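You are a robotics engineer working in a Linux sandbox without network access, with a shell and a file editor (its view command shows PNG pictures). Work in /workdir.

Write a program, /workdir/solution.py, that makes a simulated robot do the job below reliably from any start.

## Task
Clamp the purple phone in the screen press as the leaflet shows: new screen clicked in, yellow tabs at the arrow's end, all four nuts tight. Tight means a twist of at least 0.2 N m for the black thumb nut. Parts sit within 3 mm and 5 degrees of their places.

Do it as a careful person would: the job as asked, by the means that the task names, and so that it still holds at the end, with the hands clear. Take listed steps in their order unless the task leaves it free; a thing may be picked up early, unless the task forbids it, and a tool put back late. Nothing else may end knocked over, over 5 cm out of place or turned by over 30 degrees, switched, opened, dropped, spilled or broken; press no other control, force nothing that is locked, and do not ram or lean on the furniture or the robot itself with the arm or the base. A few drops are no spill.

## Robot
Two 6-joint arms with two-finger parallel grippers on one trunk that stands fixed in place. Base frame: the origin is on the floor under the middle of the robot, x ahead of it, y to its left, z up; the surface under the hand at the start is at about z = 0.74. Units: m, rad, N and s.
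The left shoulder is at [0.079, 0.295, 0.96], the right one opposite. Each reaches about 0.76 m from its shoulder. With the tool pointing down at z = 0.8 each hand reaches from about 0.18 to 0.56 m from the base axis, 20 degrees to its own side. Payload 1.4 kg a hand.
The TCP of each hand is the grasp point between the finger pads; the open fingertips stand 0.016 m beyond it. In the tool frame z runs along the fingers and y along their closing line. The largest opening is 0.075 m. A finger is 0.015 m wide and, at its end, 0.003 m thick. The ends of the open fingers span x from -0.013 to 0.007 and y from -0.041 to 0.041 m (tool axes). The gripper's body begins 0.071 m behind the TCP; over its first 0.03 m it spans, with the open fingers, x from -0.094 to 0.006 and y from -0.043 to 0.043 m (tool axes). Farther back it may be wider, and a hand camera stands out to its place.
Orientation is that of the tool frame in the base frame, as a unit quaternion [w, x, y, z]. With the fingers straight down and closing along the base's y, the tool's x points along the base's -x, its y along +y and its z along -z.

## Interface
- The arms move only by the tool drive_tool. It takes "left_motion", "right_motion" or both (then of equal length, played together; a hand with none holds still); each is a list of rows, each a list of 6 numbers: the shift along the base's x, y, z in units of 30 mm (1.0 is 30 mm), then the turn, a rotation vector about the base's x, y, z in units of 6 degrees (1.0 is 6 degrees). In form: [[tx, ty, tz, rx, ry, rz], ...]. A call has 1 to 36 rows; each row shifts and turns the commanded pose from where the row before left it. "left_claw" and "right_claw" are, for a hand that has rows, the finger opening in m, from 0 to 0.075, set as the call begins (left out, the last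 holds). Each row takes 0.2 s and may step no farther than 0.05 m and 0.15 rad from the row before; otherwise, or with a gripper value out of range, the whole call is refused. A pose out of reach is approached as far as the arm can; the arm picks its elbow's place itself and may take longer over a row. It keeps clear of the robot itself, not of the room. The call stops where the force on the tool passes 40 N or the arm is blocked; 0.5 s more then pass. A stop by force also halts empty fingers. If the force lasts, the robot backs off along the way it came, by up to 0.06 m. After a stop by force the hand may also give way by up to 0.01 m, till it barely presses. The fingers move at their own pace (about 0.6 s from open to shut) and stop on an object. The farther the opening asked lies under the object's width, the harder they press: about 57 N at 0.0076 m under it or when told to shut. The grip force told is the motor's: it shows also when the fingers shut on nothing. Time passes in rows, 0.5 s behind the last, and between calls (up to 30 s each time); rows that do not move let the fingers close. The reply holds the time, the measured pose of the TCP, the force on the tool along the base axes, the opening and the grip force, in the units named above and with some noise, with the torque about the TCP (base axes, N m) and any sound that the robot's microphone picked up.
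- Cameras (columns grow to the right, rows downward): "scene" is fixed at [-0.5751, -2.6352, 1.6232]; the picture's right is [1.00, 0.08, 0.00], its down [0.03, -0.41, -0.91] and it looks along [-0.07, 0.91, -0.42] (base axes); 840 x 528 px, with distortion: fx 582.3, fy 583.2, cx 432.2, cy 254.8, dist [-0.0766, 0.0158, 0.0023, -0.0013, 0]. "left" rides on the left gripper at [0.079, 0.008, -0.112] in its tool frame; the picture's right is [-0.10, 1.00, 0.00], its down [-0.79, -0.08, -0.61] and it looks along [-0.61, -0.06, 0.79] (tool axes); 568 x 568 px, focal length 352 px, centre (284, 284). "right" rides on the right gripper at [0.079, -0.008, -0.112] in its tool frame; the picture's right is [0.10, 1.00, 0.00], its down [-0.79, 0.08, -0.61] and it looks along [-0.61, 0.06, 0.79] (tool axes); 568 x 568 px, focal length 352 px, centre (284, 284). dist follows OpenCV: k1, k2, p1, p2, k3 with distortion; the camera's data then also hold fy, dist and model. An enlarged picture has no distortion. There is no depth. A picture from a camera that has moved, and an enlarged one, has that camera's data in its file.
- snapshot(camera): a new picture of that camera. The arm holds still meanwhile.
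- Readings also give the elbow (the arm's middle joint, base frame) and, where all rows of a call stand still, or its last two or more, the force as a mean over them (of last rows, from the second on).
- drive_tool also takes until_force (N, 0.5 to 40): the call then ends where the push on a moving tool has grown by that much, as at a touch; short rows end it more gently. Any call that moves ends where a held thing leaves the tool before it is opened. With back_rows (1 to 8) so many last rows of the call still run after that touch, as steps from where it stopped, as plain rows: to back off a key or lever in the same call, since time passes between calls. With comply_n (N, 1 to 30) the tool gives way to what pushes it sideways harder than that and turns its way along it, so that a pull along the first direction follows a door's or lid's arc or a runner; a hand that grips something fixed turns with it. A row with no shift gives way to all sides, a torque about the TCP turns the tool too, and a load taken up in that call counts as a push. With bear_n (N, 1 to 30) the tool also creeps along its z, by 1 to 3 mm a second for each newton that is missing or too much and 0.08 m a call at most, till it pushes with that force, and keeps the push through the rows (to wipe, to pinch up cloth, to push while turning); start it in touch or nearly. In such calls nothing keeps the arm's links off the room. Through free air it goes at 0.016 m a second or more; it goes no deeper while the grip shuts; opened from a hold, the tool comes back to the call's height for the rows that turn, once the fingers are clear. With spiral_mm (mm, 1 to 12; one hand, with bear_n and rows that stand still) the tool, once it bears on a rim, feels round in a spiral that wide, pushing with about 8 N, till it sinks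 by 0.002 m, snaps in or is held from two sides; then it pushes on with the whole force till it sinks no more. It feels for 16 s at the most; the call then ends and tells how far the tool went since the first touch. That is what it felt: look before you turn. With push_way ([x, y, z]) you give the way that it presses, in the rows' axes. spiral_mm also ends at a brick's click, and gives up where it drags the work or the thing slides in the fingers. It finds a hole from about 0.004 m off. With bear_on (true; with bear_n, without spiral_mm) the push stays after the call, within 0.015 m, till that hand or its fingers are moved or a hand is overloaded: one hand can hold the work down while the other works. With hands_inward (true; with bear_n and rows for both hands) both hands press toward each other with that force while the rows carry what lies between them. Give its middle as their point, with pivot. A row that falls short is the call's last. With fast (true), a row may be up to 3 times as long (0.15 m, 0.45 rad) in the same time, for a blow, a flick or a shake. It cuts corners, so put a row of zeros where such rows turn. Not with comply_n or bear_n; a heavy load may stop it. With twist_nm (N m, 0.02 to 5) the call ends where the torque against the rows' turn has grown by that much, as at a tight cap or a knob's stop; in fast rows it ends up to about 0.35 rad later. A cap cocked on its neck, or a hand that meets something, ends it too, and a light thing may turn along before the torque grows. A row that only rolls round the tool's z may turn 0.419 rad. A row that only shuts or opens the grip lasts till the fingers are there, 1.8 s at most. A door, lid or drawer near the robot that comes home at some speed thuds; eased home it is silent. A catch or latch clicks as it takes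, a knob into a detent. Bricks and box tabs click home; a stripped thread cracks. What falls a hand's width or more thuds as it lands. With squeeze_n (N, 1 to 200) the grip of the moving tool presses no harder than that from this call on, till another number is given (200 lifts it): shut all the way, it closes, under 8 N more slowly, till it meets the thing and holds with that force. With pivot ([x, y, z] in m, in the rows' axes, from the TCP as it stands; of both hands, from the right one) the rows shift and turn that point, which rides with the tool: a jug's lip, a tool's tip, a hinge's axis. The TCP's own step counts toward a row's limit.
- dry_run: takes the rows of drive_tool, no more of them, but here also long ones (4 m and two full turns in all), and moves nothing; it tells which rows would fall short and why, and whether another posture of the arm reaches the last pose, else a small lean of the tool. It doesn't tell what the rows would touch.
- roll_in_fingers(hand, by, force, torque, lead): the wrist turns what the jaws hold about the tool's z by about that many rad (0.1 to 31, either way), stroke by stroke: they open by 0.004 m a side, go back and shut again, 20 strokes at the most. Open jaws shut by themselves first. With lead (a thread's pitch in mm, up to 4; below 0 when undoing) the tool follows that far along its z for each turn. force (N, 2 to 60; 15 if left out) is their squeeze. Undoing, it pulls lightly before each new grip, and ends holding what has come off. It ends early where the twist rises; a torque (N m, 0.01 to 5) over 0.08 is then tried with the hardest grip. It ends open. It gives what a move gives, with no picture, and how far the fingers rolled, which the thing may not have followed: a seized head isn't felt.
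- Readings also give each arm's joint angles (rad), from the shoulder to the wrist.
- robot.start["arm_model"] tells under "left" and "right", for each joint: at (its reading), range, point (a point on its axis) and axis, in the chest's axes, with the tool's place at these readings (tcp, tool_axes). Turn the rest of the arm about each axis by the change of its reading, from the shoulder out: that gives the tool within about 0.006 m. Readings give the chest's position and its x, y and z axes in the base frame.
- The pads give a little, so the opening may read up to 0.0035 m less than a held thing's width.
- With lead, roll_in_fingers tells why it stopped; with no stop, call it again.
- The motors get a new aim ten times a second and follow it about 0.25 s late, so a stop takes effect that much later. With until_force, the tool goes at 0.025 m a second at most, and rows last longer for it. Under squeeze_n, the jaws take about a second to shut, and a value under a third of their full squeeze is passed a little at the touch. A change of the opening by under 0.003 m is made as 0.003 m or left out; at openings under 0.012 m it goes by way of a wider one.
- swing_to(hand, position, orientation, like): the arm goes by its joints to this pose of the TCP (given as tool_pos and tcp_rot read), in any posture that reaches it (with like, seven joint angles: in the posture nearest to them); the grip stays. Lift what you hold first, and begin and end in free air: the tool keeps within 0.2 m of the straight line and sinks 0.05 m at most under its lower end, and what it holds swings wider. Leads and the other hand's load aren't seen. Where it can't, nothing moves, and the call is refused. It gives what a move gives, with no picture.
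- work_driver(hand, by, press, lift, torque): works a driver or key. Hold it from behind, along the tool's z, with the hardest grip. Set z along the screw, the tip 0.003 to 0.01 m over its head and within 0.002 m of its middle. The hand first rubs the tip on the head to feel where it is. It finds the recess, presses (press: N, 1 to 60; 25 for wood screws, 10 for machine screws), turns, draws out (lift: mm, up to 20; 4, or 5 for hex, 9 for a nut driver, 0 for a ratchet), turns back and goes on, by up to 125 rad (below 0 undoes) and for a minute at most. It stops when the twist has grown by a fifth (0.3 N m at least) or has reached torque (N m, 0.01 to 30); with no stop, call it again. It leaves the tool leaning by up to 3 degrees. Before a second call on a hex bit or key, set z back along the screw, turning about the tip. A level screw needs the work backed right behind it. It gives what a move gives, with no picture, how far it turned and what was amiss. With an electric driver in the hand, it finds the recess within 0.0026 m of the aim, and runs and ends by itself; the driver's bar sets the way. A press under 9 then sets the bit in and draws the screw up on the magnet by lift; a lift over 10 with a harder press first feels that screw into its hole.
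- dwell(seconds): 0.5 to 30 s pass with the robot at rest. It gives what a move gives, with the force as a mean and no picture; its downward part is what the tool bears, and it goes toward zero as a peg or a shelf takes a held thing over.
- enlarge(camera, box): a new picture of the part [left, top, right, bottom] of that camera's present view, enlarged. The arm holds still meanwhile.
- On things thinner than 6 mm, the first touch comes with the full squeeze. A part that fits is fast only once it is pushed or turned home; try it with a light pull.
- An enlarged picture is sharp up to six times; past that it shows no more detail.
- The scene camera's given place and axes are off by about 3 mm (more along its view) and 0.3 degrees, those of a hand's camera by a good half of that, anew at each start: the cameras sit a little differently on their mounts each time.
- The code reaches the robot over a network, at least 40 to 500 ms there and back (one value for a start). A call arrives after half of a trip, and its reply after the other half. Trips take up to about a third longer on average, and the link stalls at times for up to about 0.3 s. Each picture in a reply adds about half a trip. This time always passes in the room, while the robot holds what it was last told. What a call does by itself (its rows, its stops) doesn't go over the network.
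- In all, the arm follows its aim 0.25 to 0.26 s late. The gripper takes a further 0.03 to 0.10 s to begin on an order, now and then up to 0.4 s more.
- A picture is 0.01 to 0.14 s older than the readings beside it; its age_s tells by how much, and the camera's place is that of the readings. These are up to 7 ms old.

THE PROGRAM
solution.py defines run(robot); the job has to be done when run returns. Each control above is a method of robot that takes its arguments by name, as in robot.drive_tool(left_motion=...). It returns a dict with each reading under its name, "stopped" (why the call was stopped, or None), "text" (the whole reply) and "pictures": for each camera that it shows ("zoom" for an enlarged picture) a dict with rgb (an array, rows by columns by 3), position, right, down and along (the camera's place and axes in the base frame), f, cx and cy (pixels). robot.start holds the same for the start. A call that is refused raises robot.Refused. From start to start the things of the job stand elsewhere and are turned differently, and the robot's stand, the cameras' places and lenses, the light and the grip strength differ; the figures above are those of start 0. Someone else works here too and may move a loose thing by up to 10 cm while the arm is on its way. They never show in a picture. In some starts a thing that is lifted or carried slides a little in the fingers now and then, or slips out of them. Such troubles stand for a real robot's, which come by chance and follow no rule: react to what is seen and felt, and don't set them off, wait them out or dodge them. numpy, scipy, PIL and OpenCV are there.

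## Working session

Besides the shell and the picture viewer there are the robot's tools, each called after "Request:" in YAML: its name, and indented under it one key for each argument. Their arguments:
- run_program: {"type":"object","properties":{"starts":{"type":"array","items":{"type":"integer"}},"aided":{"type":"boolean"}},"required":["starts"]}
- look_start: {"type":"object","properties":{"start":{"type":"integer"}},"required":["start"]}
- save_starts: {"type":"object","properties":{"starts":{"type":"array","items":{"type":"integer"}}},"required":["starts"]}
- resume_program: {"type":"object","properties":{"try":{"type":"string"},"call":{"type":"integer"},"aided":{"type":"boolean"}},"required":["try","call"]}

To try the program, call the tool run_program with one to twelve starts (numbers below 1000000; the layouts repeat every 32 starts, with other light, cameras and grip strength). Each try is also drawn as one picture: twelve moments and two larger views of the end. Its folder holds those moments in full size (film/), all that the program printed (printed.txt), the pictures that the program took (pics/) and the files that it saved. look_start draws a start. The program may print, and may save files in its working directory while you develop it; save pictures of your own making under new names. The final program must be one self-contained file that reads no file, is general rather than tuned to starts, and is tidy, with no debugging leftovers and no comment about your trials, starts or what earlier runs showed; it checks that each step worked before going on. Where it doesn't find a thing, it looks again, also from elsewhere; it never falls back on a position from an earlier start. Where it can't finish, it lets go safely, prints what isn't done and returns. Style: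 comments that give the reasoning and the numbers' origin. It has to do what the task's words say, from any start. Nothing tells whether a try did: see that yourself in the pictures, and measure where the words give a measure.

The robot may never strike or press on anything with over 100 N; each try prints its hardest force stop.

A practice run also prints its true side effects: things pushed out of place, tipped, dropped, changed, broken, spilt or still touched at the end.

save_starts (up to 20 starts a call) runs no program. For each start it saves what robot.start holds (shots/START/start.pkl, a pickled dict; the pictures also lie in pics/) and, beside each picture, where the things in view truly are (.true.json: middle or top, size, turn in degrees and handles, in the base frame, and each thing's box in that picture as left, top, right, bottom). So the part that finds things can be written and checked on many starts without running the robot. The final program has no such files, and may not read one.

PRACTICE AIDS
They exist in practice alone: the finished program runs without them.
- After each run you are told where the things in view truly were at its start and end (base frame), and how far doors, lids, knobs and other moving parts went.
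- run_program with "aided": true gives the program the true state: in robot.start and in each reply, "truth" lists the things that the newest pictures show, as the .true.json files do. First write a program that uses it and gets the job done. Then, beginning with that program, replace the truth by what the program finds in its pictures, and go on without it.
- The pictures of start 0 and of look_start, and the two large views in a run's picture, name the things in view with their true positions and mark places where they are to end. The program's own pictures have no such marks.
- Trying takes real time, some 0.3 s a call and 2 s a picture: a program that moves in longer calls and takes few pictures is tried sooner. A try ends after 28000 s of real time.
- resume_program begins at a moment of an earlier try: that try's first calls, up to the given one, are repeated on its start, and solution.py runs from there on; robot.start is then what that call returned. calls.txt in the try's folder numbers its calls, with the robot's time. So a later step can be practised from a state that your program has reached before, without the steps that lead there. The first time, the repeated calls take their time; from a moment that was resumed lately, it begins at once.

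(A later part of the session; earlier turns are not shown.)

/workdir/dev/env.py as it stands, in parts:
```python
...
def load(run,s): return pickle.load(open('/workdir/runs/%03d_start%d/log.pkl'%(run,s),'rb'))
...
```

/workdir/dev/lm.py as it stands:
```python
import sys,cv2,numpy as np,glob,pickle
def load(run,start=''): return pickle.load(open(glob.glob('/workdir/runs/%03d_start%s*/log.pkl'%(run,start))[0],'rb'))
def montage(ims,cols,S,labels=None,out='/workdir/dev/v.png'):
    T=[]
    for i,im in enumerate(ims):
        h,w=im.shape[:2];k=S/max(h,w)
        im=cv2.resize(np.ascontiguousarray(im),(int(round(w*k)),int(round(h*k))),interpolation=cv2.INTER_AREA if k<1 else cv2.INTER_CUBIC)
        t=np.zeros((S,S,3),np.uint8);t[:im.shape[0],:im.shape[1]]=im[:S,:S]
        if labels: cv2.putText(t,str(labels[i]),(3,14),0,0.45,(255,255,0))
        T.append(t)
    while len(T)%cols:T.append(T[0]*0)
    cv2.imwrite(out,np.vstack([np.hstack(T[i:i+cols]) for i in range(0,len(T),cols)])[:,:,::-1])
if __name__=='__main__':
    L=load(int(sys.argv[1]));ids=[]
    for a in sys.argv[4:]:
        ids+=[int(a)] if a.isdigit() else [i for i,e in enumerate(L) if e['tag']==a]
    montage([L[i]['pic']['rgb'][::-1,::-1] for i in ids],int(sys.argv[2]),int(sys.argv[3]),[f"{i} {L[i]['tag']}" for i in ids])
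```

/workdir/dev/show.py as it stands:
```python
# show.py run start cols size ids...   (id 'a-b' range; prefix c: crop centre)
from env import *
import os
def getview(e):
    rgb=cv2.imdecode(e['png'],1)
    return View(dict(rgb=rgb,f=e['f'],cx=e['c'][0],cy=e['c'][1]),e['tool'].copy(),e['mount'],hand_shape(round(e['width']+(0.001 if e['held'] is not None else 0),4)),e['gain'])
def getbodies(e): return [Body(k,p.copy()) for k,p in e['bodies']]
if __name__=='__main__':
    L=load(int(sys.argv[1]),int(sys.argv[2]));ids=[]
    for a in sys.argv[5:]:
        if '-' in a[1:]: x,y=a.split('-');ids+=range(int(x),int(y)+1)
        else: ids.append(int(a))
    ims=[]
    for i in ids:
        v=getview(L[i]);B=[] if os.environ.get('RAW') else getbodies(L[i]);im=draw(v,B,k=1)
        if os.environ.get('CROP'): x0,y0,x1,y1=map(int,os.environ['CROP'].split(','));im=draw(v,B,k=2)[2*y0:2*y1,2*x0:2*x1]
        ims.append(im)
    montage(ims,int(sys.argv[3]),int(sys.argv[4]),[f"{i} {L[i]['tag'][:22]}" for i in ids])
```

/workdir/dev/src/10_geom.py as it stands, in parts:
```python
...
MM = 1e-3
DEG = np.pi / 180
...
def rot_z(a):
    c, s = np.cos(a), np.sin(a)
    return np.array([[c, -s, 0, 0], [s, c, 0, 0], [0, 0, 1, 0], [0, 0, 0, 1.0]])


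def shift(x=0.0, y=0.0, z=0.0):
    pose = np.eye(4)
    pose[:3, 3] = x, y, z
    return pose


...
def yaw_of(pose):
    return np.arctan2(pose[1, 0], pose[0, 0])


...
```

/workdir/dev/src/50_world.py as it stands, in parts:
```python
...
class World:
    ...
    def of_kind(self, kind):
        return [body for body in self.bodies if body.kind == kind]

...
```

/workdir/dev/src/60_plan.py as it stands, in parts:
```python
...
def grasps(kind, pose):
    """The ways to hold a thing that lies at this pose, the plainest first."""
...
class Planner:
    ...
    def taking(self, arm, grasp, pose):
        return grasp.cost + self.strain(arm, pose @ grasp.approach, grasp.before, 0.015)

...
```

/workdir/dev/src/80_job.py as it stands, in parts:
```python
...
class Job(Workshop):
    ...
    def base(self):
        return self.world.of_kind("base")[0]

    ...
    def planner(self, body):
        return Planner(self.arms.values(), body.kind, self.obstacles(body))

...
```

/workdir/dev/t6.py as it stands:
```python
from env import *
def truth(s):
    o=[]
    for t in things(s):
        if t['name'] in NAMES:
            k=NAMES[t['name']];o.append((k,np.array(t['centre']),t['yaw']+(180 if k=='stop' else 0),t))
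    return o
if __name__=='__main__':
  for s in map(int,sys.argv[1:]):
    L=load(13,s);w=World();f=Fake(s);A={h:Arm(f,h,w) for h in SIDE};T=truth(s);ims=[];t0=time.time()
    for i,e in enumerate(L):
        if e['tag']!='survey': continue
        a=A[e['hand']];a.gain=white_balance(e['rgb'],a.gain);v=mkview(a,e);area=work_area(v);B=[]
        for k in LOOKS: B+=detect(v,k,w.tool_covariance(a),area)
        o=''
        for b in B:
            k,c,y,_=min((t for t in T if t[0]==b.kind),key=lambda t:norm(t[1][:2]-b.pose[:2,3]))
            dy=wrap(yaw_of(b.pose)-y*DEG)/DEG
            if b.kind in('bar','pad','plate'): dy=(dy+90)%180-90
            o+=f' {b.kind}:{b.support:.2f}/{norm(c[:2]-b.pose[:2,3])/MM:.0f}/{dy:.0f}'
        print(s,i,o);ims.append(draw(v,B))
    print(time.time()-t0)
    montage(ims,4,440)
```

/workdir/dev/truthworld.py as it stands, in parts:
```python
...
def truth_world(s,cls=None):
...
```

```bash
cd /workdir/dev; cat truthworld.py t14.py; cat env.py | head -50; grep -rhoE "stopped [^\[]{0,200}" ../runs/*/v.txt | sed -E 's/[0-9]+/N/g' | sort | uniq -c | sort -rn | head
```

```text
from env import *
from t6 import truth
HEIGHT=dict(base=70,stop=26,phone=8,screen=3,pad=8,plate=10,bar=10,nut=17)
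def truth_world(s,cls=None):
    w=(cls or Workshop)(Fake(s));T=truth(s)
    for k,c,y,t in T:
        if k=='nut':
            p=shift(*c)@rot_z(y*DEG)@rot_y(t['tilt']*DEG)@shift(z=-.0085)
        else: p=flat(c[0],c[1],TABLE+LOOKS[k][1]*MM,y*DEG)
        w.world.enter(Body(k,p),LYING)
    P=w.free.points;bare=P[...,0]>w.edge+.01
    rests=[w.world.of_kind('screen')[0].pose]
    bars=w.world.of_kind('bar');pl=w.world.of_kind('plate')[0]
    far=min(bars,key=lambda b:norm((b.pose-pl.pose)[:3,3]));near=max(bars,key=lambda b:norm((b.pose-pl.pose)[:3,3]))
    r=far.pose.copy();r[:3,3]+=(near.pose-far.pose)[:3,3]*15/55;rests.append(r)
    for r in rests:
        l=apply(inv(r),P);bare&=~((abs(l[...,0])<.11)&(abs(l[...,1])<.135))
    w.free.bare=bare;w.rests=rests
    return w
if __name__=='__main__':
    for s in range(32):
        w=truth_world(s);print(s,round(w.edge,3),w.missing(),[round(t[3]['tilt']) for t in truth(s) if t[0]=='nut'],w.world.of_kind('base')[0].pose[:2,3].round(2),'maxfree',w.free.distances(w.world.bodies).max().round(3))
    a=w.arms['left'];p=shift(.4,.3,.8)@pointing(0);o=w.obstacles()
    for f in (lambda:a.room_at(p),lambda:clearance(p,.05,o),lambda:w.free.spots('bar',w.world.bodies),lambda:grasps(w.world.of_kind('plate')[0])):
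        t=time.time();[f() for _ in range(3)];print((time.time()-t)/3)
from truthworld import *
def describe(g):
    R = g.pose[:3, :3]
    return f'p{np.arctan2(-R[2,0],-R[2,2])/DEG:.0f}'+('l' if abs(R[2,1])>.01 else '')+('s' if g.approach is not g.pose else '')
for s in (map(int,sys.argv[1:]) if sys.argv[1:] else range(32)):
    w=truth_world(s);base=w.world.of_kind('base')[0];o=f'{s:2d}';t0=time.time()
    seats={'stop':[flat(-k*(PIN_X+STOP_HOLE_X)*MM,0,PLATE_TOP*MM,(k<0)*np.pi) for k in (1,-1)],'phone':[shift(z=.022)],'screen':[shift(z=.0315)],
      'pad':[flat(0,0,.031,a) for a in (0,np.pi)],'plate':[flat(0,0,.039,a) for a in (0,np.pi)],'bar':[flat(x,0,.049,a) for x in(-.036,.036) for a in (np.pi/2,-np.pi/2)]}
    lifts=dict(stop=.015,phone=.023,screen=.014,pad=.014,plate=.008,bar=.024)
    for k in seats:
        for b in w.world.of_kind(k):
            T=[(0,base.pose@p) for p in seats[k]];far=max(p[0,3] for _,p in T);T=[t for t in T if t[1][0,3]>far-1e-4]
            P=Planner(w.arms.values(),k,w.obstacles(b));way=P.direct(b.pose,T,lifts[k]);tag=''
            if way.cost>4:
                r=P.relayed(b.pose,w.free.spots(k,[x for x in w.world.bodies if x is not b]),T,lifts[k],way.cost-2)
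                if r.arm: tag=f'{r.arm.hand[0]}{r.cost:.0f}{describe(r.grasp)}>';way=P.direct(r.target,T,lifts[k])
            if way.cost>2 or tag: o+=f' {k[:3]}:{tag}'+(f'{way.arm.hand[0]}{way.cost:.0f}{describe(way.grasp)}' if way.arm else 'X')
            b.pose=T[way.index or 0][1];seats[k]=[p for p in seats[k] if norm(apply(base.pose@p,[0,0,0])-b.pose[:3,3])>.01]
    print(o,f'{time.time()-t0:.0f}s',flush=True)
import sys,glob,pickle,json,time;sys.path.insert(0,'/workdir/dev')
for f in sorted(glob.glob('/workdir/dev/src/*.py')): exec(compile(open(f).read(),f,'exec'))
from lm import montage
from kin import things
np.set_printoptions(precision=2,suppress=True,linewidth=180)
NAMES={'screen press base':'base','purple phone':'phone','new black screen':'screen','yellow cushion pad':'pad','pressure plate':'plate','red clamp bar':'bar','blue end stop':'stop','black thumb nut':'nut'}
def load(run,s): return pickle.load(open('/workdir/runs/%03d_start%d/log.pkl'%(run,s),'rb'))
class Fake:
    def __init__(s,n): s.start=pickle.load(open(f'/workdir/shots/{n}/start.pkl','rb'))
def mkview(a,e):
    a.reply=e['reply']
    return View(dict(rgb=e['rgb'],f=e['f'],cx=e['c'][0],cy=e['c'][1]),a.tool,a.mount,hand_shape(round(a.width,4)),a.gain)
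def draw(v,bodies,scene=(),k=1):
    im=np.clip(v.rgb,0,255).astype(np.uint8);im=cv2.resize(im,None,fx=k,fy=k,interpolation=cv2.INTER_CUBIC)
    for b in bodies:
        P,N,O=outline(v,b,list(bodies)+list(scene))
        if not len(P): continue
        uv=v.project(apply(b.pose,P))
        for u in uv: cv2.circle(im,tuple(((u+.5)*k*8-4).astype(int)),8,(255,0,255),-1,cv2.LINE_AA,3)
    return im
     29 stopped stopped in row N (left hand): the torque grew by the amount asked; the commanded pose is now the measured one 
     12 stopped None 
      7 stopped in row N (left hand): the torque grew by the amount asked; the commanded pose is now the measured one
      2 stopped the arm has no room for the strokes 
      2 stopped stopped in row N (right hand): the force on the tool passed its limit at N N (the readings are from after the stop); the commanded pose is now the measured one 
      2 stopped stopped in row N (left hand): the held thing left the tool; the commanded pose is now the measured one 
      1 stopped in row N (left hand): the held thing left the tool; the commanded pose is now the measured oneN.N/-N.N N.N/N.N N.N/N.N N.N/N.N  
      1 stopped in row N (left hand): the held thing left the tool; the commanded pose is now the measured one 
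```

```bash
cd /workdir; python3 - <<'EOF'
import cv2,glob,numpy as np
ims=[cv2.imread(sorted(glob.glob(f'shots/{s}/pics/*_{h}.png'))[0]) for s,h in ((21,'left'),(21,'right'),(30,'left'),(30,'right'))]
cv2.imwrite('dev/v.png',np.vstack([np.hstack(ims[:2]),np.hstack(ims[2:])]))
EOF
```

```text
(no output)
```

View /workdir/dev/v.png

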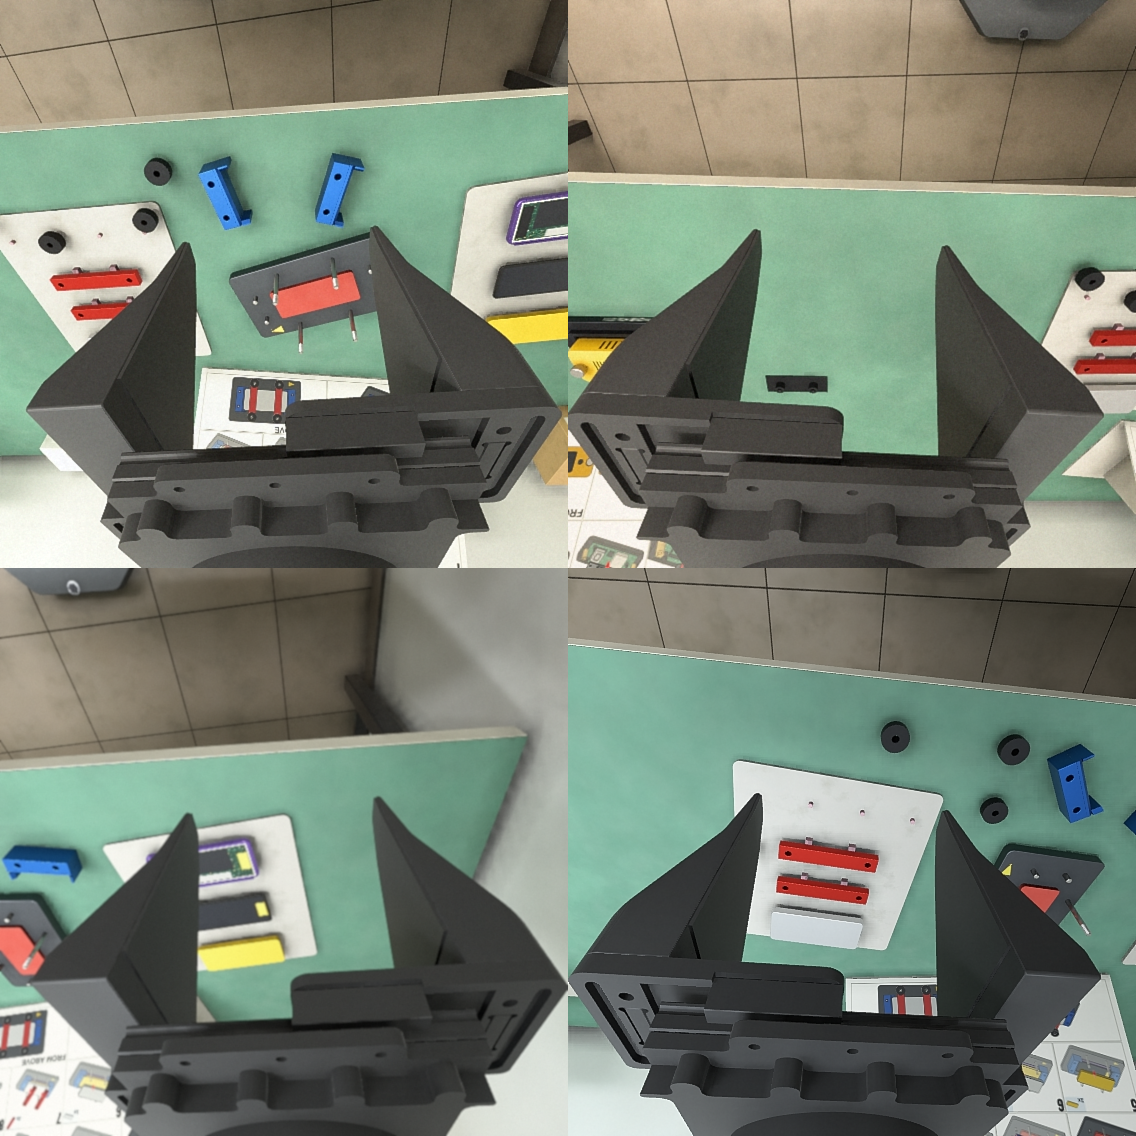

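```bash
cd /workdir/dev; python3 - <<'EOF'
from show import *
L=load(21,0)
for i,e in enumerate(L):
    if e['held'] is not None and e['tag'].startswith('glance<glance'):
        k=e['bodies'][e['held']][0]
        if i==0 or L[i-1]['held'] is None: print(i,k,e['hand'],e['tool'][:3,3])
EOF
```

```text
18 stop left [0.39 0.15 0.78]
26 stop left [0.3  0.18 0.79]
38 phone left [0.34 0.43 0.79]
45 screen left [0.43 0.43 0.79]
55 pad left [0.52 0.43 0.78]
62 plate right [ 0.56 -0.13  0.78]
68 plate left [ 0.3  -0.11  0.77]
76 bar left [ 0.48 -0.11  0.78]
84 bar left [ 0.43 -0.1   0.79]
```

```bash
cd /workdir/dev; RAW=1 python3 show.py 21 0 3 480 43 53 55 62 74 82
```

```text
(no output)
```

View /workdir/dev/v.png

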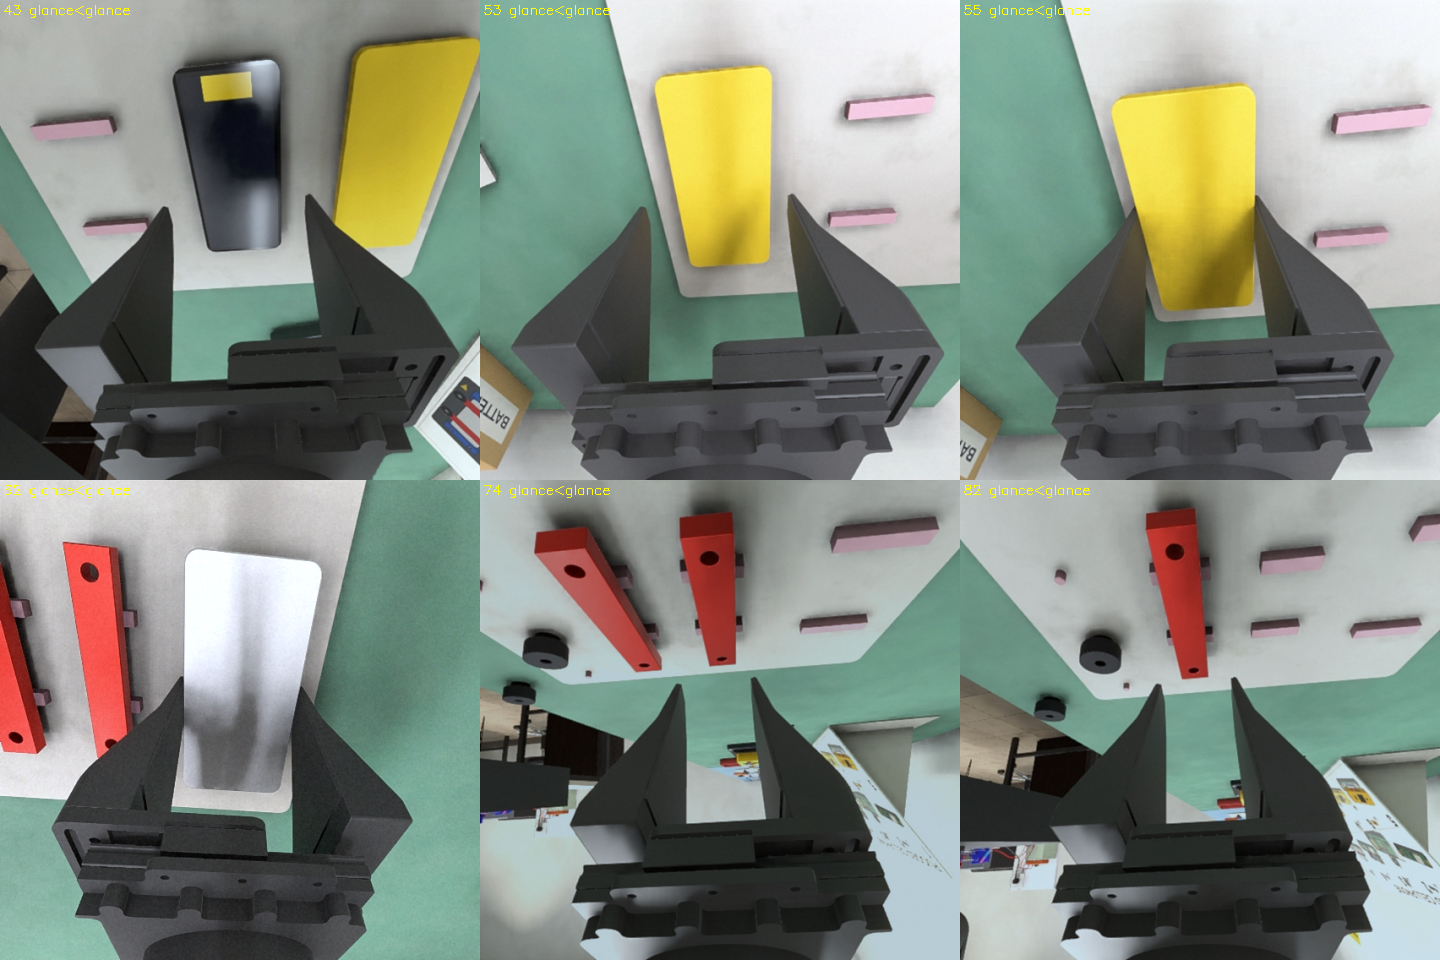

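```bash
cd /workdir/dev; cat > t18.py <<'EOF'
from truthworld import *
def describe(g):
    R = g.pose[:3, :3]
    return f'p{np.arctan2(-R[2,0],-R[2,2])/DEG:.0f}'+('l' if abs(R[2,1])>.01 else '')+('s' if g.approach is not g.pose else '')
for s in (21,26,29,30):
    w=truth_world(s,Job)
    for k in ('phone','screen'): w.world.bodies.remove(w.world.of_kind(k)[0])
    print(s,'base',w.base.pose[:2,3],yaw_of(w.base.pose)/DEG)
    for k in ('pad','plate'):
        b=w.world.of_kind(k)[0];P=w.planner(b);print(' ',k,b.pose[:2,3],yaw_of(b.pose)/DEG)
        sg=-np.sign(b.pose[0,1])
        for d in (0,10,15):
            o=''
            for th in (-20,-10,0,10,20):
                p=b.pose@shift(y=sg*d*MM)@rot_z(th*DEG)
                best=(np.inf,None,None)
                for g,a in product(grasps(k,p),w.arms.values()):
                    if g.cost>=best[0]: break
                    c=P.taking(a,g,p)
                    if c<best[0]: best=(c,a,g)
                o+=f' {th}:'+(f'{best[1].hand[0]}{best[0]:.1f}{describe(best[2])}' if best[1] else 'X').ljust(12)
            print('   ',d,o)
EOF
time python3 t18.py
```

```text
21 base [0.56 0.23] 107.0
  pad [0.64 0.53] -84.0
    0  -20:l4.3p50      -10:l6.3p50s     0:X            10:X            20:X           
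    10  -20:l3.3p50      -10:l5.3p50s     0:l10.5p50ls   10:X            20:X           
    15  -20:l3.3p50      -10:l5.3p50s     0:l9.9p50ls    10:X            20:X           
  plate [ 0.65 -0.04] -88.0
    0  -20:r5.0p50      -10:r7.1p50s     0:X            10:X            20:l6.8p50s    
    10  -20:r3.9p50      -10:r6.2p50s     0:X            10:X            20:l6.6p50s    
    15  -20:r4.5p50      -10:r8.1p50s     0:X            10:X            20:l8.5p50s    
26 base [0.56 0.1 ] -98.0
  pad [0.63 0.43] -80.0
    0  -20:l4.2p-20s    -10:l8.2p50s     0:X            10:l10.7p50ls   20:l5.4p50s    
    10  -20:l4.0p50      -10:l6.0p50s     0:l12.1p50ls   10:l8.7p-20ls   20:l4.3p-20s   
    15  -20:l3.2p-20     -10:l5.5p50s     0:l10.7p-20ls  10:l8.2p-20ls   20:l3.8p-20s   
  plate [ 0.64 -0.13] -90.0
    0  -20:r3.3p50      -10:r5.3p50s     0:X            10:X            20:X           
    10  -20:r3.3p50      -10:r5.4p40s     0:X            10:X            20:X           
    15  -20:r3.9p40      -10:r4.9p50      0:r8.3p50s     10:X            20:X           
29 base [0.56 0.18] -3.0
  pad [0.64 0.52] -97.0
    0  -20:l3.3p50      -10:l3.8p50      0:l5.8p50s     10:X            20:X           
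    10  -20:l2.7p40      -10:l3.3p50      0:l5.3p50s     10:l9.9p50ls    20:X           
    15  -20:l2.7p40      -10:l3.3p50      0:l5.3p50s     10:l9.4p50ls    20:X           
  plate [ 0.66 -0.03] -94.0
    0  -20:r4.9p50      -10:r7.3p50s     0:X            10:X            20:X           
    10  -20:r4.3p50      -10:r7.0p50s     0:X            10:X            20:X           
    15  -20:r5.5p50      -10:X            0:X            10:X            20:X           
30 base [0.6  0.06] -4.0
  pad [0.64 0.36] -83.0
    0  -20:l5.3p50s     -10:l10.4p50ls   0:X            10:l10.0p50ls   20:l5.3p50s    
    10  -20:l4.2p-20s    -10:l8.7p-20ls   0:X            10:l8.2p50s     20:l3.9p-20s   
    15  -20:l3.7p-20s    -10:l7.7p50s     0:l12.7p50ls   10:l6.6p50s     20:l3.6p-20s   
  plate [ 0.66 -0.21] -95.0
    0  -20:r3.5p50      -10:r5.5p50s     0:X            10:X            20:X           
    10  -20:r3.3p50      -10:r5.4p50s     0:X            10:X            20:X           
    15  -20:r3.8p50      -10:r6.8p50s     0:X            10:X            20:X           
real	1m7.729s
user	1m7.379s
sys	0m0.167s
```

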